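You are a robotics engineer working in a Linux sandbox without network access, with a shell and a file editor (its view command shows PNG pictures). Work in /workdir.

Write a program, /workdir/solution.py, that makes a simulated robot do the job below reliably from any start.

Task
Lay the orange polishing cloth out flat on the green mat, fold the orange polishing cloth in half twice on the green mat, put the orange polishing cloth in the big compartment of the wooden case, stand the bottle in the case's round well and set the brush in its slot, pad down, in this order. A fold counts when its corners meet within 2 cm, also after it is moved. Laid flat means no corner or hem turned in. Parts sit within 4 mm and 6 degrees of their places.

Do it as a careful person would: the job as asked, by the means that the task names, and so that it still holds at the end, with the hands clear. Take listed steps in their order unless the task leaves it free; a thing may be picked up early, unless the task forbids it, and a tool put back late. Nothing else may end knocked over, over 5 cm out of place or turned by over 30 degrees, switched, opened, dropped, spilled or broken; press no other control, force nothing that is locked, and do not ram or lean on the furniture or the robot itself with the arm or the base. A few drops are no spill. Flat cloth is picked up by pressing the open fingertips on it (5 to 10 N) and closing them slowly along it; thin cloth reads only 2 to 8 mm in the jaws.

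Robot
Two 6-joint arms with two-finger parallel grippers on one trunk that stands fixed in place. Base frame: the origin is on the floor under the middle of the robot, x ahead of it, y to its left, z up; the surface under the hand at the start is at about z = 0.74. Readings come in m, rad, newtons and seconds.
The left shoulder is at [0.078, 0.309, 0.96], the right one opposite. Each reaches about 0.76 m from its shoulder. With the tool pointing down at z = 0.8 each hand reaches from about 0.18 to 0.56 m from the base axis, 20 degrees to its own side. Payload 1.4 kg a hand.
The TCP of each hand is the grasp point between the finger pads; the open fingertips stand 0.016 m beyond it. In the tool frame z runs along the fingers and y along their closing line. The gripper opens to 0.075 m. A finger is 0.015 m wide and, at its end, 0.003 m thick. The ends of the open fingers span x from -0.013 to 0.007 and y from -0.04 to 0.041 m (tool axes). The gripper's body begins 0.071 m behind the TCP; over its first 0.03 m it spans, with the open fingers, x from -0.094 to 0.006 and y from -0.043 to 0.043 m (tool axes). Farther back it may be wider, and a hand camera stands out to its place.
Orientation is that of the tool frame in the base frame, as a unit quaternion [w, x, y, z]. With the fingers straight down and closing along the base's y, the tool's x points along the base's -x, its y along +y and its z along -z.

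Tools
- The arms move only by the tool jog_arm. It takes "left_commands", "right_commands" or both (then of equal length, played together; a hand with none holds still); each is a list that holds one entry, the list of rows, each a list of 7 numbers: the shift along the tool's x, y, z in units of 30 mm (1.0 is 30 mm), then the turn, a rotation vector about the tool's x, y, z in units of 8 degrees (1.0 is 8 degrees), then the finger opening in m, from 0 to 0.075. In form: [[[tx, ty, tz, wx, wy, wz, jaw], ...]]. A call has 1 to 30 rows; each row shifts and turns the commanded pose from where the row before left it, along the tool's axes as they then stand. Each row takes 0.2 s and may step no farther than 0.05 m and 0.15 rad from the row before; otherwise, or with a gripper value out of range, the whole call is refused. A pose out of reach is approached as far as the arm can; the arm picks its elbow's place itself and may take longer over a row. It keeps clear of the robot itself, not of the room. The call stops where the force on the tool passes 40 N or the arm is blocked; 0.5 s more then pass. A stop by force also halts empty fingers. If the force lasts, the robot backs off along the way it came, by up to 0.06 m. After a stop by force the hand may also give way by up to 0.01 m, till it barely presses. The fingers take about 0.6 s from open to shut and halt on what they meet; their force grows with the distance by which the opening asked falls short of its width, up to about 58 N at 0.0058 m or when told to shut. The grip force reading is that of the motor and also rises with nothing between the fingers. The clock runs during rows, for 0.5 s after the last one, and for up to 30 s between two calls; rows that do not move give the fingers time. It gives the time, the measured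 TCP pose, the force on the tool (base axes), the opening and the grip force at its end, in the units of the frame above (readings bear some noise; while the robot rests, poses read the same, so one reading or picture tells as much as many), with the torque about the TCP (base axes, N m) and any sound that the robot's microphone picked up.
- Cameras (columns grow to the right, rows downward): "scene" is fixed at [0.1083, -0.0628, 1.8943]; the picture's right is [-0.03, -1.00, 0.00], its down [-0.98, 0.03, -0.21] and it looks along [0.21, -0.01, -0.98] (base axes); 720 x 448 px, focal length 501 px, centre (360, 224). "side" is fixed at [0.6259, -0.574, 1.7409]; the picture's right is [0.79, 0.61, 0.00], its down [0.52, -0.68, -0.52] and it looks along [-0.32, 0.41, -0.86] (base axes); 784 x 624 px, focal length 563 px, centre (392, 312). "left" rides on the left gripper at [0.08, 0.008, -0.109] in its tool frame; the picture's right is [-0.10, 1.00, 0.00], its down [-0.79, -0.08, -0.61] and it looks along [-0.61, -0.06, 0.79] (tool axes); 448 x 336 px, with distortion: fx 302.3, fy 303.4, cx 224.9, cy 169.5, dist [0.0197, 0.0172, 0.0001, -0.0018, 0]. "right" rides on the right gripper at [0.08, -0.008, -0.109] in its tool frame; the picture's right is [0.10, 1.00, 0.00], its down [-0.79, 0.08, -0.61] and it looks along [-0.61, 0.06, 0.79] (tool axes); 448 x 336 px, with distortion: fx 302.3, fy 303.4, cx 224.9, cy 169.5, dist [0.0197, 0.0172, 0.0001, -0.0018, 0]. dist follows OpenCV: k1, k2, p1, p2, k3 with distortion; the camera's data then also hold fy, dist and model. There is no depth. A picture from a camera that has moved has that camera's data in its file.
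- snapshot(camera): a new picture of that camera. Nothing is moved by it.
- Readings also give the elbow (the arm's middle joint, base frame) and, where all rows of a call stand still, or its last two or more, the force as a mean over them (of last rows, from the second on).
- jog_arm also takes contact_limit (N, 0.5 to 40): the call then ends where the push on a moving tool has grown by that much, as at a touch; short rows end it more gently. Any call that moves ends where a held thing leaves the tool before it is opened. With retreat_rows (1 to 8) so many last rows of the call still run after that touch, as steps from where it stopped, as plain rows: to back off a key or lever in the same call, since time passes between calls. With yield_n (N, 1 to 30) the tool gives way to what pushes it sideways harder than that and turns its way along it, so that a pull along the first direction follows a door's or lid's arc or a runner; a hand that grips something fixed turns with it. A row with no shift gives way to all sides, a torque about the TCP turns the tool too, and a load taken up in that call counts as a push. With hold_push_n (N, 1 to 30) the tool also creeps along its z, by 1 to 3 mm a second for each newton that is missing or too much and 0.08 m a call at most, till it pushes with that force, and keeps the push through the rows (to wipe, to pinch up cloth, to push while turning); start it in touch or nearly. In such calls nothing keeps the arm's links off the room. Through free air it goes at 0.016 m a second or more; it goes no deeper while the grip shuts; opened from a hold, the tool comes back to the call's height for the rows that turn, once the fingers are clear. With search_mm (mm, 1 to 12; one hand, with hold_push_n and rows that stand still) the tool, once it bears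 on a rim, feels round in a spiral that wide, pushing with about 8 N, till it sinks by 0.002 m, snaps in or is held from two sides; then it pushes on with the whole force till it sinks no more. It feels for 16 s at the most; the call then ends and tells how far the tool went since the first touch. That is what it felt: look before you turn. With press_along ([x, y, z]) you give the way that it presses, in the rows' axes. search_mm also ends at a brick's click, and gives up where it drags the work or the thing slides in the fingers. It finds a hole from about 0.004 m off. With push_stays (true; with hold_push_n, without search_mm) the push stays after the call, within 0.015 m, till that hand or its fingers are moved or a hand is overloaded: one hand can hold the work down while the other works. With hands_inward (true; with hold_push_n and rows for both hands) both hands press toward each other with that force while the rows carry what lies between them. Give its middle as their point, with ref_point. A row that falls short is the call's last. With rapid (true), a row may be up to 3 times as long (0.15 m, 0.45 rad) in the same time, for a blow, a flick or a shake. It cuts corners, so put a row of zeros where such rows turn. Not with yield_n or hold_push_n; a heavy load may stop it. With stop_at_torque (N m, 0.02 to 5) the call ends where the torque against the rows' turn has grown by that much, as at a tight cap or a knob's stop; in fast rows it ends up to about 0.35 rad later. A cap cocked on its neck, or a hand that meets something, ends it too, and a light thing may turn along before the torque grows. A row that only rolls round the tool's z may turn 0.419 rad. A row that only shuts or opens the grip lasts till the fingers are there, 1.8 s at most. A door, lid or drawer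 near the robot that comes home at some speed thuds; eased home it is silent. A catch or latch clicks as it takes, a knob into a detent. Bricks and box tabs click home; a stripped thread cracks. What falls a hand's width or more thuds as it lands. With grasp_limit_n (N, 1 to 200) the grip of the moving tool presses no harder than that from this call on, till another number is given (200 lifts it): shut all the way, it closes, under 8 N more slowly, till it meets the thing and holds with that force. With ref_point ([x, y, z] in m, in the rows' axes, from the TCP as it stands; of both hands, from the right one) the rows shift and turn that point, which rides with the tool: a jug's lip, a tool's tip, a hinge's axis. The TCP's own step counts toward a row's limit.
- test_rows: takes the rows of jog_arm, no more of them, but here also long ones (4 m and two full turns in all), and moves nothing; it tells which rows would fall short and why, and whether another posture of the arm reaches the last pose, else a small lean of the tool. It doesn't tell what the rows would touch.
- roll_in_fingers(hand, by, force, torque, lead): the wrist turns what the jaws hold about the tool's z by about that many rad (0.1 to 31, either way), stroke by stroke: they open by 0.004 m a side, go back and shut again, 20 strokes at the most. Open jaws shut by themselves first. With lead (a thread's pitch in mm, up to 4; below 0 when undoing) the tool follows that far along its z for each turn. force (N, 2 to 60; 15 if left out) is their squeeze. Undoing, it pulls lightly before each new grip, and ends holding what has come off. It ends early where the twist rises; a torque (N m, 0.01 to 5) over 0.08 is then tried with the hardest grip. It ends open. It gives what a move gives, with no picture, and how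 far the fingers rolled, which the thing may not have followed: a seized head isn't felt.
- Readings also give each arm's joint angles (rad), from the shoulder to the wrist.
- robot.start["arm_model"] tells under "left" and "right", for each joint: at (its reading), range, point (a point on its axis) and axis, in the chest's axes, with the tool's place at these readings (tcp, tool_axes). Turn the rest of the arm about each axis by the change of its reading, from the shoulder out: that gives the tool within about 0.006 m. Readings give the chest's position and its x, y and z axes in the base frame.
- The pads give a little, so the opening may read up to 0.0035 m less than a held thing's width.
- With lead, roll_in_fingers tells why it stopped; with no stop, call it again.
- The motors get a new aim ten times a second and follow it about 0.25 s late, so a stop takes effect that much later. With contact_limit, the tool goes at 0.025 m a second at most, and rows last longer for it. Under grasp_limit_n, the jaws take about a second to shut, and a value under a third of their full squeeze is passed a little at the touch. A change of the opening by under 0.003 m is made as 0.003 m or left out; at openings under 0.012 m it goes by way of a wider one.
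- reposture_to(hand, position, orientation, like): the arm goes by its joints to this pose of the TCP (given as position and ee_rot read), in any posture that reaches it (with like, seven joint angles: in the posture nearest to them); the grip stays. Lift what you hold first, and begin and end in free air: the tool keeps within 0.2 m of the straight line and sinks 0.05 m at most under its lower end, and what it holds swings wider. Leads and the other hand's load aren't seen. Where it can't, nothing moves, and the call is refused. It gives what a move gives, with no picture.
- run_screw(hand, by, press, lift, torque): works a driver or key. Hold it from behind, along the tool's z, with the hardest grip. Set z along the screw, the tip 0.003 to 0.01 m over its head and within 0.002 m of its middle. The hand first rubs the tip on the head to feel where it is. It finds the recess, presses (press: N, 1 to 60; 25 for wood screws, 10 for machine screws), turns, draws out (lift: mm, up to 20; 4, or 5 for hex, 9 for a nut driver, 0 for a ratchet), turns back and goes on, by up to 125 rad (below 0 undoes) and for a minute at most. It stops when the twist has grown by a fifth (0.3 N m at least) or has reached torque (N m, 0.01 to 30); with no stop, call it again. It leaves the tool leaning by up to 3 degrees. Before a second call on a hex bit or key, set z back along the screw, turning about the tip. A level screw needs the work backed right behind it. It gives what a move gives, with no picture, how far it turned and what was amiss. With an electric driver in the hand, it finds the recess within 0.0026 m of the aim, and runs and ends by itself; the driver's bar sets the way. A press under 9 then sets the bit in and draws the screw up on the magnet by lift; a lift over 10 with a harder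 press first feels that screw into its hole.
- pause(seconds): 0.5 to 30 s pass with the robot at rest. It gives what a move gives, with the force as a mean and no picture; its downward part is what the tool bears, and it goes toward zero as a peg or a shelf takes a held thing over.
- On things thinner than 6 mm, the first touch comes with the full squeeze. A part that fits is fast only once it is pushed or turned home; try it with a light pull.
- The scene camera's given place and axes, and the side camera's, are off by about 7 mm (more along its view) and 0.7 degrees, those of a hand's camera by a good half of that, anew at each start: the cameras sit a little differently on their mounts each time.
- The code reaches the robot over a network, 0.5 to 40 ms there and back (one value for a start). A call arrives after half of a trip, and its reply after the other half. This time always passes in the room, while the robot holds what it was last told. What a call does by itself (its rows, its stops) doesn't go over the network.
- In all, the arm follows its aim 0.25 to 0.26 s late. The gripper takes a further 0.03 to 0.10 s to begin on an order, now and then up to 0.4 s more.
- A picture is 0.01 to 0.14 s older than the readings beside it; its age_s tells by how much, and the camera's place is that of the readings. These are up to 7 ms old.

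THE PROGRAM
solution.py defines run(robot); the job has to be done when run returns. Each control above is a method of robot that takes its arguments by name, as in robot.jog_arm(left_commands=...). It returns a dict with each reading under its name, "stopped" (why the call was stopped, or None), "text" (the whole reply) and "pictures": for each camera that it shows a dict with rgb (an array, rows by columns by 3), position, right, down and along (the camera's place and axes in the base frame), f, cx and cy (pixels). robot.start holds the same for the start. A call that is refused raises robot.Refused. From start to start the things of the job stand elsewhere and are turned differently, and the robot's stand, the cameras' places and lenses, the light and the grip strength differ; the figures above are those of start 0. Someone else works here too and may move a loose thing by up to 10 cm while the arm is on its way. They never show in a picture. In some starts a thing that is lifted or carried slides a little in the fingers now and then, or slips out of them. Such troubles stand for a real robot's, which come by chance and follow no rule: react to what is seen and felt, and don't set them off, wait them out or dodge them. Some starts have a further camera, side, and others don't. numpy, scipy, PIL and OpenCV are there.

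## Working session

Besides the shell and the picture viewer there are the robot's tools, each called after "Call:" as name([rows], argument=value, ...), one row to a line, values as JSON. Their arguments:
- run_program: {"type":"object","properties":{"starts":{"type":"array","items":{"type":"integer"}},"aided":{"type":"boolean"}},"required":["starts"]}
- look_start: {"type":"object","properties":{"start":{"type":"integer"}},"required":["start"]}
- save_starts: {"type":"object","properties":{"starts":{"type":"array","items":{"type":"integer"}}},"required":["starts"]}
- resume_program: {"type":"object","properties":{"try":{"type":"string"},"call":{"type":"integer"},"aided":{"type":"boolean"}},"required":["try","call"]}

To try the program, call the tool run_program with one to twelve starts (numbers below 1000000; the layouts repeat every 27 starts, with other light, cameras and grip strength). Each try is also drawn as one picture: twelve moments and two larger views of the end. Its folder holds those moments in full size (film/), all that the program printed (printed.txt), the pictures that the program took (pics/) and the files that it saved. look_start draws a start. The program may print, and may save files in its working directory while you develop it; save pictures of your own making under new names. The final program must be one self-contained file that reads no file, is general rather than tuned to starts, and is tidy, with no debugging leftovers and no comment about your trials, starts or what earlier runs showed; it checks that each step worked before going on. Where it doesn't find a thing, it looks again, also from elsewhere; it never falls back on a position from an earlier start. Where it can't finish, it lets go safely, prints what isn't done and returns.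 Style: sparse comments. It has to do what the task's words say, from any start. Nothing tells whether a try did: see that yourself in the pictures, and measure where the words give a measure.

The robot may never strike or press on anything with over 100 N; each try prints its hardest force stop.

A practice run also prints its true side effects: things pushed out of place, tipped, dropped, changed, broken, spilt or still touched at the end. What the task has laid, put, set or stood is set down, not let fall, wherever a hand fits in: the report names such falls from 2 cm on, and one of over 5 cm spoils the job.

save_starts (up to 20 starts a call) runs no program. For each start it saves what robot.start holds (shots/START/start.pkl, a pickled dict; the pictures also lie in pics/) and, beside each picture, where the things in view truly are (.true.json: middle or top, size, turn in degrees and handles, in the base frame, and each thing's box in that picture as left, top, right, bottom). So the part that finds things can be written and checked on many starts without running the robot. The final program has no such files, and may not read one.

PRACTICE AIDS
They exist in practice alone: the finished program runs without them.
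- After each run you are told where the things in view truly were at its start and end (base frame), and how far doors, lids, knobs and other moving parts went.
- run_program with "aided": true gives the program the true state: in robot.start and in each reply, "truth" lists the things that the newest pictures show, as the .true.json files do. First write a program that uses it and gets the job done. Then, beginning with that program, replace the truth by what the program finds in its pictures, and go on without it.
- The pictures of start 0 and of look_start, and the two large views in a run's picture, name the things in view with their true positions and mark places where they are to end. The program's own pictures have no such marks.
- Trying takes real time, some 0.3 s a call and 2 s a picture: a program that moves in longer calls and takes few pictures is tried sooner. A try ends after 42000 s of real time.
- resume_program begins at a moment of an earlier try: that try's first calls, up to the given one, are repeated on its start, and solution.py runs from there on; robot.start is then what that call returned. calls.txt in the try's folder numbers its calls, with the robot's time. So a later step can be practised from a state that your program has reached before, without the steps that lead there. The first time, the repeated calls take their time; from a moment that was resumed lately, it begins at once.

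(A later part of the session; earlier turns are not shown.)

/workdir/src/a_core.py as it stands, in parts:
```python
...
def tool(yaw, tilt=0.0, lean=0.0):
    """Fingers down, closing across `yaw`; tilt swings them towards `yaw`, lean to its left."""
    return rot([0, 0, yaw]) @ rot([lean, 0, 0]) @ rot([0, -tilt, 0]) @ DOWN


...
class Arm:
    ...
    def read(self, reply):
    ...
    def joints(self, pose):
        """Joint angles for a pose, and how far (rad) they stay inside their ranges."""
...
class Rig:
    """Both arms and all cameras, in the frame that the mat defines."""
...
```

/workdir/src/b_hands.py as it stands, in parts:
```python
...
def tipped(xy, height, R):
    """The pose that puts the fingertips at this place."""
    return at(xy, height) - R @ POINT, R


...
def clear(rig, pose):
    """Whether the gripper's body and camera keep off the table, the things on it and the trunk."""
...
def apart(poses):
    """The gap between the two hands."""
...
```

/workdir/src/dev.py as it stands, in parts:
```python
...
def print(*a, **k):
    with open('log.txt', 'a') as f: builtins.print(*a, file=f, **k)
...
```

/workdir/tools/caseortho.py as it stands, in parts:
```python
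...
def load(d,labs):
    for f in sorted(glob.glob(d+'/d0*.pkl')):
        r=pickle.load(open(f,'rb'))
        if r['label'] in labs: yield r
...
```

View /workdir/view/t.png

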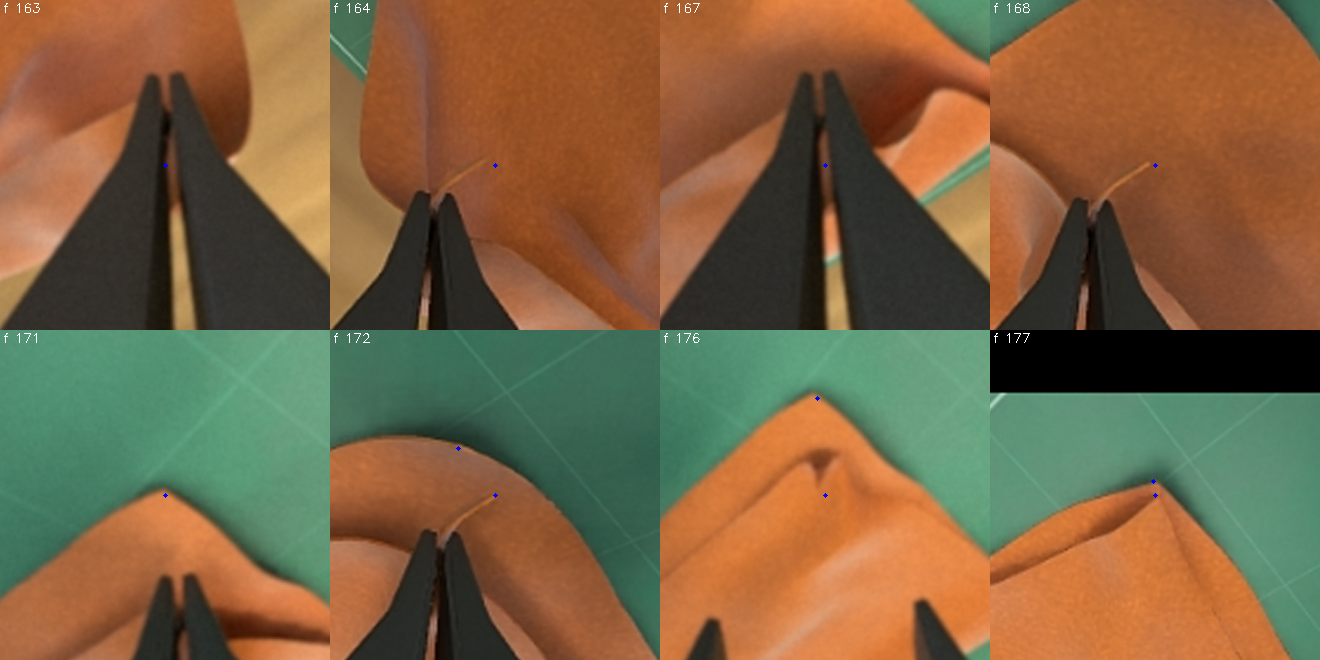

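```bash
cd /workdir && cat > /tmp/g1.py <<'EOF'
import sys,pickle,numpy as np
src=''.join(open(f'/workdir/src/{p}.py').read() for p in ('a_core','b_hands'))
exec(src)
start=pickle.load(open('/workdir/shots/0/start.pkl','rb'))
class RB: pass
rb=RB(); rb.start=start
rig=Rig(rb); L,R=rig.arms
for mx,my in ((0.425,-0.055),(0.525,-0.155),(0.575,-0.055),(0.475,0.045),(0.425,-0.155)):
    rig.obstacles=[(np.array([mx-0.04,my+0.365]),np.array([0.0975,0.1675]),0.035)]
    x0=np.clip(0.35,mx-0.135,mx); y=my+0.08
    a=np.array([x0+0.016,y-0.016]); b=np.array([x0+0.115,y-0.012])
    print('mat',mx,my)
    for ry in (45,65,90,110):
        row=[]
        for rt in (0.1,0.3,0.45,0.6):
            pr=tipped(b,0,tool(np.radians(ry),rt)); best=None
            if R.joints(pr)[1]<0.05: row.append('   --      '); continue
            for ly in (-60,-45,-30):
                for lt in (0.3,0.45,0.55,0.65):
                    pl=tipped(a,0,tool(np.radians(ly),lt))
                    if L.joints(pl)[1]>0.05 and clear(rig,pl):
                        s=apart({L:pl,R:pr})
                        if best is None or s>best[0]: best=(s,ly,lt)
            row.append('%3d %d %.2f'%(best[0]*1000,best[1],best[2]) if best else '  none  ')
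        print('  ry',ry,' | '.join(row))
EOF
python3 /tmp/g1.py
```

```text
mat 0.425 -0.055
  ry 45    --       |  15 -30 0.65 |   2 -30 0.65 |  -9 -30 0.65
  ry 65    --       |  18 -30 0.65 |  11 -30 0.65 |   9 -30 0.65
  ry 90    --       |  15 -30 0.65 |  16 -30 0.65 |  20 -30 0.65
  ry 110   4 -30 0.65 |  10 -30 0.65 |  18 -30 0.65 |  27 -30 0.65
mat 0.525 -0.155
  ry 45  10 -60 0.65 |  15 -30 0.65 |   2 -30 0.65 |  -9 -30 0.65
  ry 65  26 -45 0.65 |  18 -30 0.65 |  11 -30 0.65 |   9 -30 0.65
  ry 90  18 -30 0.65 |  15 -30 0.65 |  16 -30 0.65 |  20 -30 0.65
  ry 110   4 -30 0.65 |  10 -30 0.65 |  18 -30 0.65 |  27 -30 0.65
mat 0.575 -0.055
  ry 45    --       |    --       |   2 -30 0.65 |  -9 -30 0.65
  ry 65    --       |    --       |    --       |   9 -30 0.65
  ry 90    --       |    --       |    --       |    --      
  ry 110    --       |    --       |    --       |    --      
mat 0.475 0.045
  ry 45    --       |    --       |   2 -30 0.65 |  -9 -30 0.65
  ry 65    --       |    --       |  11 -30 0.65 |   9 -30 0.65
  ry 90    --       |    --       |    --       |  20 -30 0.65
  ry 110    --       |    --       |    --       |    --      
mat 0.425 -0.155
  ry 45   7 -30 0.65 |  15 -30 0.65 |   2 -30 0.65 |  -9 -30 0.65
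  ry 65  31 -30 0.65 |  18 -30 0.65 |  11 -30 0.65 |   9 -30 0.65
  ry 90  18 -30 0.65 |  15 -30 0.65 |  16 -30 0.65 |  20 -30 0.65
  ry 110   4 -30 0.65 |  10 -30 0.65 |  18 -30 0.65 |  27 -30 0.65
```

```bash
cd /workdir; ls; wc -l src/*.py; cat src/a_core.py src/b_hands.py
```

```text
pics
runs
shots
solution.py
src
start0
tools
view
   588 src/a_core.py
   167 src/b_hands.py
   122 src/c_see.py
   246 src/d_spread.py
    83 src/dev.py
   167 src/e_fold.py
    47 src/exp1.py
    36 src/exp10.py
    16 src/exp11.py
    21 src/exp12.py
    22 src/exp13.py
     4 src/exp14.py
    15 src/exp15.py
    21 src/exp16.py
    29 src/exp17.py
    18 src/exp18.py
     5 src/exp19.py
    19 src/exp2.py
    19 src/exp20.py
    30 src/exp21.py
    27 src/exp22.py
    21 src/exp23.py
    21 src/exp24.py
    40 src/exp25.py
    46 src/exp26.py
    66 src/exp27.py
    49 src/exp28.py
    28 src/exp29.py
    60 src/exp3.py
    33 src/exp30.py
    57 src/exp31.py
    51 src/exp32.py
    37 src/exp4.py
    25 src/exp5.py
    36 src/exp6.py
    28 src/exp7.py
     5 src/exp8.py
    50 src/exp9.py
    49 src/exp_cal.py
   191 src/f_things.py
   237 src/g_stow.py
    31 src/k.py
    45 src/kin0.py
    54 src/x_util.py
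  2962 total
"""Spread, fold and pack the polishing cloth, then stow the bottle and the brush."""
import re
from itertools import chain, product

import cv2
import numpy as np
from scipy import ndimage as ndi
from scipy.spatial import ConvexHull
from scipy.spatial.transform import Rotation

TABLE = 0.74
MAT_HALF = np.array([0.15, 0.18])
OPEN = 0.075
TIP = 0.016
UP = np.array([0.0, 0.0, 1.0])
DOWN = np.diag([-1.0, 1.0, -1.0])


class Failed(Exception):
    pass


class Slipped(Failed):
    pass


# ---------------------------------------------------------------- geometry

def rot(v):
    return cv2.Rodrigues(np.array(v, float))[0]


def rotvec(R):
    return Rotation.from_matrix(R).as_rotvec()


def norm(v):
    return float(np.linalg.norm(v))


def unit(v):
    v = np.asarray(v, float)
    return v / (np.linalg.norm(v, axis=-1, keepdims=True) + 1e-12)


def heading(v):
    return float(np.arctan2(v[1], v[0]))


def way(angle):
    return np.array([np.cos(angle), np.sin(angle)])


def wrap(angle, period=2 * np.pi):
    return (angle + period / 2) % period - period / 2


def at(xy, height=0.0):
    return np.array([xy[0], xy[1], TABLE + height])


def tool(yaw, tilt=0.0, lean=0.0):
    """Fingers down, closing across `yaw`; tilt swings them towards `yaw`, lean to its left."""
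    return rot([0, 0, yaw]) @ rot([lean, 0, 0]) @ rot([0, -tilt, 0]) @ DOWN


def blend(a, b, t):
    return a[0] + (b[0] - a[0]) * t, a[1] @ rot(rotvec(a[1].T @ b[1]) * t)


class View:
    """A picture with the pose of its camera."""

    def __init__(self, pic):
        self.rgb = np.asarray(pic["rgb"])
        self.pos = np.array(pic["position"], float)
        axes = np.array([pic["right"], pic["down"], pic["along"]], float).T
        self.R = Rotation.from_matrix(axes).as_matrix()
        self.K = np.array([[pic["f"], 0, pic["cx"] - 0.5],
                           [0, pic.get("fy", pic["f"]), pic["cy"] - 0.5], [0, 0, 1]], float)
        self.dist = np.array(pic.get("dist", np.zeros(5)), float)
        self.hidden = np.zeros(self.rgb.shape[:2], np.uint8)

    def hide(self, points):
        hull = cv2.convexHull(np.round(self.project(points)).astype(np.int32))
        cv2.fillConvexPoly(self.hidden, hull, 1)
        cv2.polylines(self.hidden, [hull], True, 1, 4)

    def tones(self, pixels):
        tones = chroma(self.rgb, 0.6 * pixels) * np.float32([2, 1.5, 1])
        return np.where(self.hidden[..., None], np.nan, tones)

    def rays(self, uv):
        uv = np.asarray(uv, float).reshape(-1, 1, 2)
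        flat = cv2.undistortPoints(uv, self.K, self.dist).reshape(-1, 2)
        return unit(np.c_[flat, np.ones(len(flat))])

    def hit(self, uv, height=0.0):
        d = self.rays(uv) @ self.R.T
        return self.pos + d * ((TABLE + height - self.pos[2]) / np.minimum(d[:, 2], -1e-3))[:, None]

    def project(self, points):
        c = (np.asarray(points, float) - self.pos) @ self.R
        z = np.maximum(c[..., 2], 1e-3)
        x, y = np.clip(c[..., 0] / z, -3, 3), np.clip(c[..., 1] / z, -3, 3)
        k1, k2, p1, p2, k3 = self.dist
        r2 = np.minimum(x * x + y * y, 1.5)
        gain = 1 + r2 * (k1 + r2 * (k2 + r2 * k3))
        u = x * gain + 2 * p1 * x * y + p2 * (r2 + 2 * x * x)
        v = y * gain + p1 * (r2 + 2 * y * y) + 2 * p2 * x * y
        uv = np.stack([u * self.K[0, 0] + self.K[0, 2], v * self.K[1, 1] + self.K[1, 2]], -1)
        uv[c[..., 2] < 1e-3] = -1e4
        return uv

    def sample(self, image, points, fill=0.0):
        """Values of `image` where these 3-D points (a 2-D array of them) appear."""
        uv = self.project(points).astype(np.float32)
        return cv2.remap(image.astype(np.float32), uv[..., 0], uv[..., 1], cv2.INTER_LINEAR,
                         borderValue=(fill,) * 4)


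class Grid:
    """A square raster on the table: rows run along x, columns along y."""

    def __init__(self, centre, half, step):
        self.step = step
        self.origin = np.array(centre[:2], float) - half
        n = int(round(2 * half / step)) + 1
        self.xy = self.origin + np.stack(np.mgrid[:n, :n], -1) * step

    def points(self, height=0.0):
        return np.dstack([self.xy, np.full(self.xy.shape[:2], TABLE + height)])

    def cell(self, xy):
        return (np.asarray(xy, float)[..., :2] - self.origin) / self.step

    def value(self, image, xy):
        c = self.cell(xy)
        flat = ndi.map_coordinates(image.astype(np.float32), c.reshape(-1, 2).T, order=1)
        return flat.reshape(c.shape[:-1])


# ---------------------------------------------------------------- arms

REST = np.array([0, 0, np.pi / 2, np.pi / 2, np.pi / 2, 0])
LOW = np.array([-2.58, -1.53, 0.50, -1.535, 0.035, -2.059])
HIGH = np.array([2.58, 2.05, 3.05, 1.535, 3.106, 2.059])
WRIST = np.array([-0.044, 0, -0.1663])
FINGERTIPS = np.array([[0.0056, -0.0396, TIP], [0.0056, 0.0396, TIP]])
FINGER = [np.array([(x, y, z) for z, low, high, thick in part for x in (low, high) for y in (0, thick)]) for part in (
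    ((TIP, -0.013, 0.007, 0.004), (-0.005, -0.02, 0.008, 0.008)),
    ((-0.005, -0.02, 0.008, 0.008), (-0.07, -0.04, 0.02, 0.03)))]
SAG = np.radians([0, 0.033, 0.06, 0.22, 0.2, 0])
STIFFNESS = np.array([80, 80, 80, 10, 10, 10])
PLAY = np.radians([0, 0, 0, 0.08, 0.14, 0])
# base shift and tilt, six joint zeros, camera shift and turn
PRIOR = np.array([0.014, 0.012, 0.003, 0.004, 0.014, 0.012, 0.008, 0.01, 0.035, 0.025, 0.06,
                  0.006, 0.004, 0.007, 0.007, 0.005, 0.005])


class Arm:
    """Kinematics of one arm, as read from the motors and as calibrated against the mat."""

    def __init__(self, side, start):
        self.side = side
        self.sign = s = 1 if side == "left" else -1
        self.base = np.array([0.06, 0.3 * s])
        self.pivots = np.array([[0.06, 0, 0.9191], [0.08, 0, 0.96], [0.08, 0, 1.224], [0.325, 0, 1.284],
                                [0.3645, 0, 1.21], [0.325, 0, 1.1747]]) + [0, 0.3 * s, 0]
        self.axes = np.array([[0, 0, -s], [0, 1, 0], [0, 1, 0], [0, 1, 0], [s, 0, 0], [0, 0, s]], float)
        self.rest_tcp = np.array([0.281, 0.3 * s, 1.0437])
        self.lens = np.array([0.0802, 0.0078, -0.1102] if s > 0 else [0.0792, -0.0067, -0.1089])
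        self.lens_axes = rot(np.radians([-28.45, -31.36, 91.71] if s > 0 else [-30.55, -27.72, 81.04]))
        self.error = np.zeros(len(PRIOR))
        self.jaw = OPEN
        self.holding = 0.0
        self.body = 0.0
        self.read(start)
        self.command = self.reading

    def read(self, reply):
        w, x, y, z = reply[self.side + "_ee_rot"]
        self.reading = (np.array(reply[self.side + "_position"], float),
                        Rotation.from_quat([x, y, z, w]).as_matrix())
        self.q = np.array(reply[self.side + "_joint angles"], float)[[0, 1, 3, 4, 5, 6]]
        self.width = reply[self.side + "_grip_width"]
        self.grip = reply[self.side + "_grasp_force"]
        self.force = np.array(reply.get(self.side + "_mean force", reply[self.side + "_wrist_force"]), float)

    def chain(self, q, R=np.eye(3), t=np.zeros(3)):
        pivots, axes = np.zeros((6, 3)), np.zeros((6, 3))
        for i, (o, a) in enumerate(zip(self.pivots, self.axes)):
            pivots[i], axes[i] = R @ o + t, R @ a
            turn = rot(a * (q[i] - REST[i]))
            R, t = R @ turn, t + R @ (o - turn @ o)
        return (R @ self.rest_tcp + t, R @ DOWN), pivots, axes

    def joints(self, pose):
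        """Joint angles for a pose, and how far (rad) they stay inside their ranges."""
        p, R = pose
        w = p + R @ WRIST - [*self.base, 0.96]
        yaw = np.arctan2(w[1], w[0])
        M = rot([0, 0, -yaw]) @ R @ DOWN
        pitch, swing = np.arctan2(M[0, 2], M[2, 2]), np.arcsin(np.clip(-M[1, 2], -1, 1))
        roll = np.arctan2(M[1, 0], M[1, 1])
        r, z = np.hypot(w[0], w[1]) - 0.02 + 0.074 * np.sin(pitch), w[2] + 0.074 * np.cos(pitch)
        upper, fore = 0.264, np.hypot(0.245, 0.06)
        c = (r * r + z * z - upper ** 2 - fore ** 2) / (2 * upper * fore)
        bend = np.arccos(np.clip(c, -1, 1))
        shoulder = np.arctan2(r, z) - np.arctan2(fore * np.sin(bend), upper + fore * np.cos(bend))
        elbow = bend - np.arctan2(0.245, 0.06)
        s = self.sign
        q = np.array([-s * yaw, shoulder, elbow, pitch - shoulder - elbow, s * swing, s * roll]) + REST
        return q, min(((q - LOW) * [1, 1, 0.4, 1, 1, 1]).min(), (HIGH - q).min()) - 10 * max(c - 1, 0)

    def true_chain(self, q):
        (p, R), o, a = self.chain(q)
        wrist = p + R @ WRIST
        masses = np.array([1.2, 1.0, 0.45, 0.4, 0.35, 0.75])
        centres = np.array([(o[1] + o[2]) / 2, (o[2] + o[3]) / 2, o[3], (o[3] + wrist) / 2, wrist,
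                            p + R @ [-0.035, 0, -0.09]])
        load = np.zeros(6)
        for i, first in ((1, 0), (2, 1), (3, 3), (4, 4)):
            arm = masses[first:] @ (centres[first:] - o[i])
            load[i] = 9.81 * (a[i, 1] * arm[0] - a[i, 0] * arm[1])
        e = self.error
        tilt = rot([e[3], e[4], 0])
        q = q + e[5:11] + SAG * load + PLAY * np.tanh(load / 0.1)
        return self.chain(q, tilt, e[:3] + self.pivots[0] - tilt @ self.pivots[0])

    def true(self, pose):
        """Where the tool really is when the motors read `pose`."""
        q = self.joints(pose)[0]
        (p0, R0), (p1, R1) = self.chain(q)[0], self.true_chain(q)[0]
        return p1 + pose[0] - p0, R1 @ rot(rotvec(R0.T @ pose[1]))

    def nominal(self, pose):
        guess = pose
        for _ in range(3):
            p, R = self.true(guess)
            guess = guess[0] + pose[0] - p, rot(rotvec(pose[1] @ R.T @ guess[1]))
        return guess

    def margin(self, pose):
        rough = self.joints(pose)[1]
        return self.joints(self.nominal(pose))[1] if -0.3 < rough < 0.35 else rough

    @property
    def pose(self):
        return self.true(self.reading)

    @property
    def aim(self):
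        return self.true(self.command)

    def pressing(self, pose, newtons, point=(0, 0, TIP)):
        """The command under which this point of the tool at `pose` bears straight down with this force."""
        q = self.joints(self.nominal(pose))[0]
        (p, R), o, a = self.chain(q)
        return self.chain(q - newtons * np.cross(a, p + R @ point - o)[:, 2] / STIFFNESS)[0]

    def bearing(self, xy):
        return heading(np.asarray(xy)[:2] - self.base)

    def camera(self, pose):
        e = self.error
        return pose[0] + pose[1] @ (self.lens + e[11:14]), pose[1] @ self.lens_axes @ rot(e[14:])

    def place(self, view):
        """Gives a hand picture the true pose of its camera."""
        if not hasattr(view, "reading"):
            R = view.R @ self.lens_axes.T
            view.reading = (view.pos - R @ self.lens, R)
        view.tool = self.true(view.reading)
        view.pos, view.R = self.camera(view.tool)
        return view

    def calibrate(self, views, mat):
        edges = [(v, v.rays(uv)) for v in views for uv in [mat_edge(v)] if len(uv) > 10]
        tips = find_fingertips(views)
        if len(edges) < 4:
            return False
        loose = np.linalg.inv(np.diag(np.repeat([0.0004, 0.0012], 3) ** 2))
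        for k in range(12):
            H, g = np.diag(1 / PRIOR ** 2), -self.error / PRIOR ** 2
            misses = []
            for view, rays in edges:
                self.place(view)
                r, J = mat.misfit(view.pos, view.R, rays)
                misses.append(np.abs(r))
                _, o, a = self.true_chain(self.joints(view.reading)[0])
                o, a = np.vstack([o[0], o[0], o]), np.vstack([np.eye(3)[:2], a])
                T = np.zeros((6, len(PRIOR)))
                T[:3, :3], T[:3, 3:11], T[3:, 3:11] = np.eye(3), np.cross(a, view.pos - o).T, a.T
                T[:3, 11:14], T[3:, 14:] = view.tool[1], view.R
                Jw = J / (1.44 * (1 + (r / max(1.0, 30 * 0.5 ** k)) ** 2))[:, None]
                keep = T.T @ loose @ np.linalg.inv(loose + J.T @ Jw)
                H += keep @ J.T @ Jw @ T
                g -= keep @ Jw.T @ r
            for tip, ray in zip(FINGERTIPS, tips):
                axes = self.lens_axes @ rot(self.error[14:])
                c = axes.T @ (tip - self.lens - self.error[11:14])
                P = np.array([[1, 0, -c[0] / c[2]], [0, 1, -c[1] / c[2]]]) / c[2] / 0.0018
                J = np.zeros((2, len(PRIOR)))
                J[:, 11:14], J[:, 14:] = -P @ axes.T, P @ np.cross(np.eye(3), c)
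                r = (c[:2] / c[2] - ray[:2] / ray[2]) / 0.0018
                w = 1 / (1 + (norm(r) / max(4.0, 100 * 0.5 ** k)) ** 2)
                H += w * J.T @ J
                g -= w * J.T @ r
            self.error = self.error + np.linalg.solve(H, g)
        for view in views:
            self.place(view)
        self.fit = np.median(np.concatenate(misses))
        return self.fit < 0.8


def find_fingertips(views):
    light = np.median([v.rgb.astype(np.float32).sum(2) for v in views], 0)
    found = []
    for left in (90, 250):
        patch = light[85:190, left:left + 110]
        dark = cv2.resize(patch, None, fx=4, fy=4) < np.percentile(patch, [3, 60]).mean()
        v, u = np.nonzero(largest(dark))
        top = v < v.min() + 6
        found.append([(u[top].mean() + 0.5) / 4 - 0.5 + left, v.min() / 4 + 84.5])
    return views[0].rays(found)


def largest(mask):
    labels, count = ndi.label(mask)
    return labels == np.argmax(np.bincount(labels[mask])) if count else mask


# ---------------------------------------------------------------- the mat

def greenness(rgb, blur=0.8):
    im = cv2.GaussianBlur(rgb.astype(np.float32), (0, 0), blur)
    light = im.sum(2) + 10
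    green = (im[..., 1] - im[..., 0]) / light
    return green, light, (green > 0.03) & (im[..., 1] > im[..., 2]) & (light > 120)


def chroma(rgb, blur=0.7):
    """Redness, yellowness and brightness, all as logarithms."""
    log = np.log(cv2.GaussianBlur(rgb.astype(np.float32), (0, 0), blur) + 4)
    return np.dstack([log[..., 0] - log[..., 1], log[..., 1] - log[..., 2], log[..., 0]])


def mat_edge(view):
< truncated lines 404-504 >
..., arm):
        return self.left if arm is self.right else self.right

    def send(self, plan, **options):
        """Plays lists of (nominal pose, jaw); returns whether all of it was carried out."""
        steps = [{arm: own[min(i, len(own) - 1)] for arm, own in plan.items()}
                 for i in range(max(len(own) for own in plan.values()))]
        resumed = 0
        while steps:
            rows, reached = {arm: [] for arm in plan}, []
            done = 0
            while done < len(steps) and len(reached) < 30:
                parts = 1
                for arm, ((p, R), _) in steps[done].items():
                    p0, R0 = arm.command
                    parts = max(parts, np.ceil(max(norm(p - p0) / 0.048, norm(rotvec(R0.T @ R)) / 0.145)))
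                for arm, (pose, arm.jaw) in steps[done].items():
                    (p0, R0), (p, R) = arm.command, blend(arm.command, pose, 1 / parts)
                    row = np.r_[R0.T @ (p - p0) / 0.03, np.degrees(rotvec(R0.T @ R)) / 8]
                    rows[arm].append([*np.where(np.abs(row) < 1e-6, 0, row).tolist(), float(arm.jaw)])
                    arm.command = p, R
                reached.append(done)
                done += parts == 1
            reply = self.robot.jog_arm(**{arm.side + "_commands": [rows[arm]] for arm in plan}, **options)
            self.text = reply["text"]  # DEV
            short = bool(reply["stopped"]) or "out of reach" in reply["text"]
            for arm in self.arms:
                arm.read(reply)
                if arm in plan and short:
                    arm.command = arm.reading
            for arm in self.arms:
                if arm.holding and arm.width < arm.holding:
                    arm.holding = 0.0
                    raise Slipped("the %s hand lost its hold" % arm.side)
            if short:
                row = re.search(r"row (\d+)", str(reply["stopped"]))
                resumed += 1
                if "left the tool" not in str(reply["stopped"]) or resumed > 3:
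                    return False
                done = reached[min(int(row.group(1)) if row else 1, len(reached)) - 1]
            steps = steps[done:]
        return True

    def move(self, goals, speed=0.2, jaw=None, rest=0, **options):
        """Takes each arm through its list of true poses, all in step, on straight lines."""
        goals = {arm: [poses] if isinstance(poses, tuple) else poses for arm, poses in goals.items()}
        plan = {arm: [] for arm in goals}
        last = {arm: arm.aim for arm in goals}
        for i in range(max(len(poses) for poses in goals.values())):
            ends = {arm: poses[min(i, len(poses) - 1)] for arm, poses in goals.items()}
            count = max(max(norm(ends[a][0] - last[a][0]) / (0.2 * min(speed, 0.21)),
                            norm(rotvec(last[a][1].T @ ends[a][1])) / min(0.125, speed)) for a in goals)
            count = max(1, int(np.ceil(count)))
            for arm in goals:
                width = arm.jaw if jaw is None else jaw
                plan[arm] += [(arm.nominal(blend(last[arm], ends[arm], (k + 1) / count)), width)
                              for k in range(count)]
            last = ends
        for steps in plan.values():
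            steps += steps[-1:] * rest
        return self.send(plan, **options)

    def swing(self, goals, jaw=None, rest=1):
        """Like move, but through free air by the joints, so that no pose on the way is out of reach."""
        spans = {arm: (arm.joints(arm.command)[0], arm.joints(arm.nominal(pose))[0]) for arm, pose in goals.items()}
        count = 1
        for arm, (q0, q1) in spans.items():
            poses = [arm.chain(q0 + (q1 - q0) * t)[0] for t in np.linspace(0, 1, 9)]
            for (p0, R0), (p1, R1) in zip(poses, poses[1:]):
                count = max(count, int(np.ceil(8 * max(norm(p1 - p0) / 0.045, norm(rotvec(R0.T @ R1)) / 0.14))))
        plan = {}
        for arm, (q0, q1) in spans.items():
            q1 = np.clip(q1, LOW + 0.02, HIGH - 0.02)
            plan[arm] = [(arm.chain(q0 + (q1 - q0) * min(k + 1, count) / count)[0], arm.jaw if jaw is None else jaw)
                         for k in range(count + rest)]
        return self.send(plan)

    def grip(self, arms, jaw, rows=1, **options):
        return self.send({arm: [(arm.command, arm.jaw + (jaw - arm.jaw) * (k + 1) / rows) for k in range(rows)]
                          for arm in arms}, **options)

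    def look(self, camera):
        name = camera.side if isinstance(camera, Arm) else camera
        view = View(self.robot.snapshot(camera=name)["pictures"][name])
        view.wood = self.wood.get(name)
        if isinstance(camera, Arm):
            camera.place(view)
            view.hidden[262:, 70:] = 1
            for side, part in product((1, -1), FINGER):
                view.hide(view.tool[0] + ((part + [0, camera.width / 2, 0]) * [1, side, 1]) @ view.tool[1].T)
        elif self.fixed[name] is not None:
            view.pos, view.R = self.fixed[name]
        return view

    def overview(self):
        return [self.look(name) for name in self.fixed]

    def home(self, arm):
        return np.array([0.27, 0.42 * arm.sign, 0.98]), tool(0.45 * arm.sign, 0.1)

    def park(self, *arms):
        self.swing({arm: self.home(arm) for arm in arms or self.arms})

    def survey_poses(self, arm, count):
        """Well spread poses from which the hand camera sees the edges of the mat."""
        options = []
        for yaw, tilt, lean, far in product(np.linspace(-1.2, 1.2, 9), np.linspace(-0.4, 0.5, 6),
                                            (-0.35, 0, 0.35), (0.33, 0.40, 0.47)):
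            R = tool(arm.bearing(self.mat.centre) + yaw, tilt, lean)
            sight = R @ unit([-0.4, 0, 0.9])
            p = at(self.mat.centre) - far * sight - R @ arm.lens
            q, margin = arm.joints((p, R))
            if margin > 0.1 and sight[2] < -0.6 and p[2] > 0.9 and p[0] > 0.24 and p[1] * arm.sign > -0.14:
                options.append((q * [2, 1.5, 1.5, 1, 1.5, 0.7], (p, R)))
        chosen = [min(options, key=lambda o: o[0][5])]
        while len(chosen) < count:
            chosen.append(max(options, key=lambda o: min(norm(o[0] - c[0]) for c in chosen)))
        return [pose for _, pose in sorted(chosen, key=lambda o: o[0][5])]

    def calibrate(self):
        self.park()
        views = self.overview()
        self.mat = find_mat(views)
        for name, view in zip(self.fixed, views):
            self.mat.align(view)
            self.fixed[name] = view.pos, view.R
            self.wood[name] = self.mat.table_colour([view])
        for arm in self.arms:
            views = []
            for count in (8, 13):
                for pose in self.survey_poses(arm, count):
                    self.swing({arm: pose})
                    views.append(self.look(arm))
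                if arm.calibrate(views, self.mat):
                    break
            else:
                raise Failed("the %s hand's camera does not agree with the mat" % arm.side)
            self.wood[arm.side] = self.mat.table_colour(views)
            self.park(arm)


# ---------------------------------------------------------------- fingertips on the table

POINT = np.array([0.005, 0, TIP])
HULL = np.array([[0.115, 0.03, -0.085], [0.115, -0.03, -0.085], [-0.094, 0.043, -0.071],
                 [-0.094, -0.043, -0.071], [0.006, 0.043, -0.071], [0.006, -0.043, -0.071]])
BALLS = np.array([[-0.01, 0, -0.035, 0.028], [-0.045, 0, -0.1, 0.055], [-0.045, 0, -0.165, 0.067],
                  [-0.05, 0, -0.23, 0.065], [0.085, 0, -0.11, 0.035]])
ROLL = 1.8
GAP = 0.046


def tipped(xy, height, R):
    """The pose that puts the fingertips at this place."""
    return at(xy, height) - R @ POINT, R


def tip(arm):
    p, R = arm.pose
    return p + R @ POINT - at([0, 0])


def facing(R):
    """The yaw of an orientation, whatever its lean."""
    axis = np.cross(R[:, 2], -UP)
    upright = rot(unit(axis) * np.arctan2(norm(axis), -R[2, 2])) @ R
    return heading(-upright[:, 0])


def clear(rig, pose):
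    """Whether the gripper's body and camera keep off the table, the things on it and the trunk."""
    p, R = pose
    hull = p + HULL @ R.T - at([0, 0])
    floor = np.zeros(len(hull))
    for centre, half, top in rig.obstacles:
        floor = np.where((np.abs(hull[:, :2] - centre) < half + 0.02).all(1), np.maximum(floor, top), floor)
    wrist = p + R @ WRIST
    return (hull[:, 2] - floor).min() > 0.008 and (wrist[0] > 0.22 or wrist[2] > 1.03)


def apart(poses):
    """The gap between the two hands."""
    sets = []
    for arm, (p, R) in poses.items():
        pivots = arm.chain(arm.joints((p, R))[0])[1]
        sets.append((np.vstack([p + BALLS[:, :3] @ R.T, pivots[3], (pivots[2] + pivots[3]) / 2]),
                     np.r_[BALLS[:, 3], 0.053, 0.045]))
    (a, ra), (b, rb) = sets
    return (np.linalg.norm(a[:, None] - b, axis=2) - ra[:, None] - rb).min()


def rollable(arm, xy, yaw):
    return arm.bearing(xy) + np.clip(wrap(yaw - arm.bearing(xy)), -ROLL, ROLL)


def reach(rig, arm, xy, height, yaw, least=0.0):
    """Fingertips at this place, leaning outward by `least` or as much more as is needed."""
    out = arm.bearing(xy)
    axis = np.array([np.sin(out), -np.cos(out), 0])
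    upright, best = tool(rollable(arm, xy, yaw)), None
    for tilt in np.r_[np.arange(least, 1.45, 0.04), np.arange(least - 0.04, -0.6, -0.04)]:
        pose = tipped(xy, height, rot(tilt * axis) @ upright)
        margin = arm.margin(pose) if clear(rig, pose) else -9
        if margin > 0.12:
            return pose
        if best is None or margin > best[0]:
            best = margin, pose
    return best[1]


def carry(rig, paths, speed=0.2, least=0.3, **options):
    """Takes fingertips through waypoints (x, y, height, yaw)."""
    last = {arm: np.r_[arm.aim[0] + arm.aim[1] @ POINT - at([0, 0]), facing(arm.aim[1])] for arm in paths}
    tilt = {arm: np.arccos(min(1, -arm.aim[1][2, 2])) for arm in paths}
    goals = {arm: [] for arm in paths}
    for i in range(max(len(path) for path in paths.values())):
        ends = {arm: np.array(path[min(i, len(path) - 1)], float) for arm, path in paths.items()}
        for arm in paths:
            for w in (last[arm], ends[arm]):
                w[3] = rollable(arm, w, w[3])
        count = max(max(norm(ends[a][:3] - last[a][:3]) / (0.2 * speed), abs(ends[a][3] - last[a][3]) / 0.11)
                    for a in paths)
        count = max(1, int(np.ceil(count)))
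        for arm, k in product(paths, range(count)):
            w = last[arm] + (ends[arm] - last[arm]) * (k + 1) / count
            tilt[arm] += np.clip(least - tilt[arm], -0.07, 0.07)
            goals[arm].append(reach(rig, arm, w[:2], w[2], w[3], tilt[arm]))
        last = ends
    return rig.move(goals, speed=0.21, **options)


def pinch_tool(rig, arm, xy, ridge, slack=0.7, least=0.0, beside=None):
    """An orientation that sets both fingertips down, about `ridge` running between them, or None."""
    out, other = arm.bearing(xy), rig.other(arm)
    options = product((0, np.pi), np.linspace(-slack, slack, 2 * int(slack / 0.1) + 1), np.arange(least, 0.66, 0.05))
    options = sorted(options, key=lambda o: 2 * abs(o[1]) + 1.2 * o[2] + 0.3 * abs(wrap(ridge + o[0] + o[1] - out)))
    for margin, (flip, turn, tilt) in product((0.1, 0.04), options):
        yaw = ridge + flip + turn
        if abs(wrap(yaw - out)) < ROLL:
            R = tool(yaw, tilt * np.sign(np.cos(yaw - out)))
            low = tipped(xy, 0, R)
            if (arm.margin(low) > margin and arm.margin(tipped(xy, 0.03, R)) > margin - 0.02 and clear(rig, low)
                    and apart({arm: low, other: beside or other.aim}) > 0.015):
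                return R
    return None


def hover(rig, places, gap, height=0.07):
    """Holds each hand over its place so that its camera has the place in sight."""
    poses = {}
    for arm, (xy, R) in places.items():
        sight = R @ unit([-0.36, 0, 1])
        p = at(xy) - R @ arm.lens
        poses[arm] = p + sight * (TABLE + height - (p + R @ POINT)[2]) / sight[2], R
        if arm.margin(poses[arm]) < 0.02 or not clear(rig, poses[arm]):
            poses[arm] = reach(rig, arm, xy, height, facing(R), np.arccos(min(1, -R[2, 2])))
    return rig.swing(poses, jaw=gap)


def pinch(rig, places, gap=GAP, push=6.0, floor=0.0, rows=4):
    """Each arm presses its open fingertips on the cloth at its (xy, orientation) and shuts them."""
    down = {arm: [tipped(xy, floor + h, R) for h in (0.03, 0.008)] for arm, (xy, R) in places.items()}
    if not rig.move(down, speed=0.12, jaw=gap):
        return False
    rig.send({arm: [(arm.pressing(tipped(xy, floor, R), f), gap) for f in np.linspace(0, push, 4)]
              for arm, (xy, R) in places.items()})
    rig.grip(list(places), 0, rows)
    rig.move({arm: tipped(xy, floor + 0.015, R) for arm, (xy, R) in places.items()}, speed=0.1)
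    for arm in places:
        arm.holding = 0.0007 if arm.width > 0.0007 else 0.0
    return all(arm.holding for arm in places)


def let_go(rig, arms, gap=0.025):
    for arm in arms:
        arm.holding = 0.0
    rig.grip(arms, gap)
    carry(rig, {arm: [[*tip(arm)[:2], max(tip(arm)[2], 0.09), facing(arm.aim[1])]] for arm in arms}, speed=0.15)


def iron(rig, places, gap=GAP + 0.004, shift=(0, 0), push=2.5):
    """Undoes a pinch: the fingertips bear lightly on the cloth and spread it as they open."""
    rig.move({arm: tipped(xy, 0.006, R) for arm, (xy, R) in places.items()}, speed=0.1)
    for arm in places:
        arm.holding = 0.0
    rig.send({arm: [(arm.pressing(tipped(xy + t * np.array(shift), 0, R), push), t * gap)
                    for t in (0, 0, 0.25, 0.5, 0.75, 1, 1)] for arm, (xy, R) in places.items()})
    rig.move({arm: [tipped(xy + shift, h, R) for h in (0.01, 0.04)] for arm, (xy, R) in places.items()}, speed=0.12)


def stroke(rig, strokes):
    """Each arm sets its shut fingertips on the cloth and drags it along its (from, to, force)."""
    tools = {}
    for arm, (start, end, _) in strokes.items():
        far = max(start, end, key=lambda xy: norm(xy - arm.base))
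        yaw = arm.bearing(far) - 1.5 * arm.sign * (norm(far - arm.base) > 0.57)
        tools[arm] = reach(rig, arm, far, 0.01, yaw, 0.3)[1]
    rig.swing({arm: reach(rig, arm, strokes[arm][0], 0.06, facing(R), np.arccos(-R[2, 2]))
               for arm, R in tools.items()}, jaw=0)
    rig.move({arm: [tipped(strokes[arm][0], h, R) for h in (0.03, 0.006)] for arm, R in tools.items()}, speed=0.12)
    count = 1 + int(max(norm(end - start) for start, end, _ in strokes.values()) / 0.01)
    shares = np.r_[0, 0, np.arange(1, count + 1) / count, 1]
    rig.send({arm: [(arm.pressing(tipped(start + (end - start) * t, 0, tools[arm]), push), 0) for t in shares]
              for arm, (start, end, push) in strokes.items()})
    rig.move({arm: [tipped(strokes[arm][1], h, R) for h in (0.01, 0.03)] for arm, R in tools.items()}, speed=0.12)
    rig.park()
```

```bash
cd /workdir; cat src/c_see.py
```

```text
# ---------------------------------------------------------------- seeing the cloth

SIDE = 0.25


def grow(mask, size):
    return cv2.dilate(mask.astype(np.uint8), np.ones((size, size), np.uint8)) > 0


def cloth_pixels(view):
    """Masks of the cloth and of the bare table or mat; everything else hides the table."""
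    red, yellow, light = np.moveaxis(chroma(view.rgb) - view.wood, -1, 0)
    cloth = (red > 0.09 + 0.3 * np.maximum(yellow, 0)) & (light > -1.2)
    mat = red < -0.42
    border = grow(cloth, 5) & grow(mat, 5)
    cloth |= border & (red > -0.1) & (yellow > -0.25) & ~grow(~cloth & ~border & (np.abs(red) < 0.1), 3)
    bare = (mat | border | (np.abs(red - 0.3 * yellow) < 0.1) & (yellow > -0.17)) & ~cloth
    return cloth & (view.hidden == 0), bare & (view.hidden == 0)


class Corner:
    """A bend of the outline, with straight lines fitted to both its sides."""

    def __init__(self, shape, index):
        ring, step = shape.ring, shape.spacing
        self.index = index
        self.sides, self.lengths, lines, rough, known = [], [], [], [], []
        for sense in (1, -1):
            run = (index + sense * np.arange(int(0.27 / step))) % len(ring)
            near = slice(int(0.007 / step), int(0.034 / step))
            mean, along = fit_line(ring[run[near]])
            lines.append((mean, along))
            rough.append(np.std(cross(along, ring[run[near]] - mean)))
            known.append(shape.sure[run[:near.stop]].mean())
            length = 0.034
            while length < 0.26 and shape.sure[run[int(length / step)]]:
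                points = ring[run[near.start:int((length + 0.008) / step)]]
                mean, along = fit_line(points)
                if np.abs(cross(along, points - mean)).max() > 0.002 + 0.015 * length:
                    break
                length += 0.008
            self.sides.append(lines[-1][1])
            self.lengths.append(length)
        (p, u), (q, v) = lines
        self.angle = np.arccos(np.clip(u @ v, -1, 1))
        self.xy = p + u * cross(q - p, v) / cross(u, v) if abs(cross(u, v)) > 0.3 else ring[index]
        self.inward = unit(u + v)
        self.blunt = np.linalg.norm(ring - self.xy, axis=1).min()
        self.rough, self.known = max(rough), min(known)
        self.cost = ((self.angle - np.pi / 2) / 0.17) ** 2 + (self.blunt / (0.001 + shape.grain)) ** 2
        self.cost += (self.rough / 0.0007) ** 2 + 10 * (1 - self.known) + sum(0.03 / n for n in self.lengths)


def cross(a, b):
    return a[..., 0] * b[..., 1] - a[..., 1] * b[..., 0]


def fit_line(points):
    mean = points.mean(0)
    along = np.linalg.svd(points - mean, full_matrices=False)[2][0]
    return mean, along * np.sign(along @ (points[-1] - points[0]) + 1e-12)


class Shape:
    """The cloth's outline on the table, as these views show it."""

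    def __init__(self, views, grid, hidden=(), height=0.001):
        self.grid, points = grid, grid.points(height)
        seen, free = [], []
        for view in views:
            cloth, bare = cloth_pixels(view)
            seen.append(view.sample(cv2.GaussianBlur(cloth.astype(np.float32), (0, 0), 0.6), points))
            free.append(view.sample(cv2.GaussianBlur(bare.astype(np.float32), (0, 0), 0.6), points))
        self.grain = min(norm(v.pos - points[len(points) // 2, len(points) // 2]) / v.K[0, 0] for v in views)
        self.bare = np.max(free, 0) > 0.5
        mask = (np.max(seen, 0) > 0.5) & ~self.bare
        for centre, half, _ in hidden:
            mask &= (np.abs(grid.xy - centre) > half).any(-1)
        self.mask = ndi.binary_fill_holes(largest(ndi.binary_opening(mask, iterations=1)))
        self.area = self.mask.sum() * grid.step ** 2
        self.corners = []
        if self.area < 0.001:
            return
        self.centre = grid.xy[self.mask].mean(0)
        ring = cv2.findContours(self.mask.astype(np.uint8), cv2.RETR_EXTERNAL, cv2.CHAIN_APPROX_NONE)[0][0][:, 0, ::-1]
        ring = ndi.gaussian_filter1d(grid.origin + ring * grid.step, 1.0, axis=0, mode="wrap")
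        run = np.r_[0, np.cumsum(np.linalg.norm(np.roll(ring, -1, 0) - ring, axis=1))]
        self.spacing = 0.001
        even = np.arange(0, run[-1], self.spacing)
        ring = np.stack([np.interp(even, run, np.r_[c, c[0]]) for c in ring.T], 1)
        self.ring = ring = ring if cross(ring, np.roll(ring, -1, 0)).sum() > 0 else ring[::-1]
        along = unit(np.roll(ring, -8, 0) - np.roll(ring, 8, 0))
        self.inward = np.c_[-along[:, 1], along[:, 0]]
        self.sure = grid.value(self.bare, ring - self.inward * (0.002 + 1.5 * self.grain)) > 0.5
        ahead, behind = unit(np.roll(ring, -18, 0) - ring), unit(ring - np.roll(ring, 18, 0))
        bend = np.arctan2(cross(behind, ahead), (behind * ahead).sum(1))
        peaks = np.nonzero((bend > 0.6) & (bend == ndi.maximum_filter1d(bend, 25, mode="wrap")))[0]
        self.corners = sorted((Corner(self, i) for i in peaks), key=lambda c: c.cost)

    def box(self):
        """The four outermost points, by their signs along x and y, and how far the outline strays from their sides."""
        yaw = wrap(np.radians(cv2.minAreaRect(self.ring.astype(np.float32))[2]), np.pi / 2)
        keys = (1, 1), (-1, 1), (-1, -1), (1, -1)
        points = np.array([self.ring[np.argmax(self.ring @ way(yaw + heading(key)))] for key in keys])
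        outside = cross(self.ring[:, None] - points, unit(np.roll(points, -1, 0) - points)).max(1)
        return dict(zip(keys, points)), np.abs(outside).max()

    def misfit(self, size):
        """The pose of the rectangle of this size that fits best, and the outline's greatest distance from it."""
        centre, half = self.centre, np.array(size) / 2
        yaw = wrap(np.radians(cv2.minAreaRect(self.ring.astype(np.float32))[2]), np.pi / 2)
        for _ in range(4):
            axes = rot([0, 0, yaw])[:2, :2]
            local = (self.ring - centre) @ axes
            over = np.abs(local) - half
            out = axes.T[np.argmax(over, 1)] * np.sign(local[np.arange(len(local)), np.argmax(over, 1)])[:, None]
            step = np.linalg.lstsq(np.c_[out, cross(self.ring - centre, out)], over.max(1), rcond=None)[0]
            centre, yaw = centre + step[:2], yaw + step[2]
        blunt = [np.linalg.norm(local - half * key, axis=1).min() - self.grain for key in product((-1, 1), repeat=2)]
        return centre, yaw, max(np.abs(over.max(1)).max(), *blunt)
```

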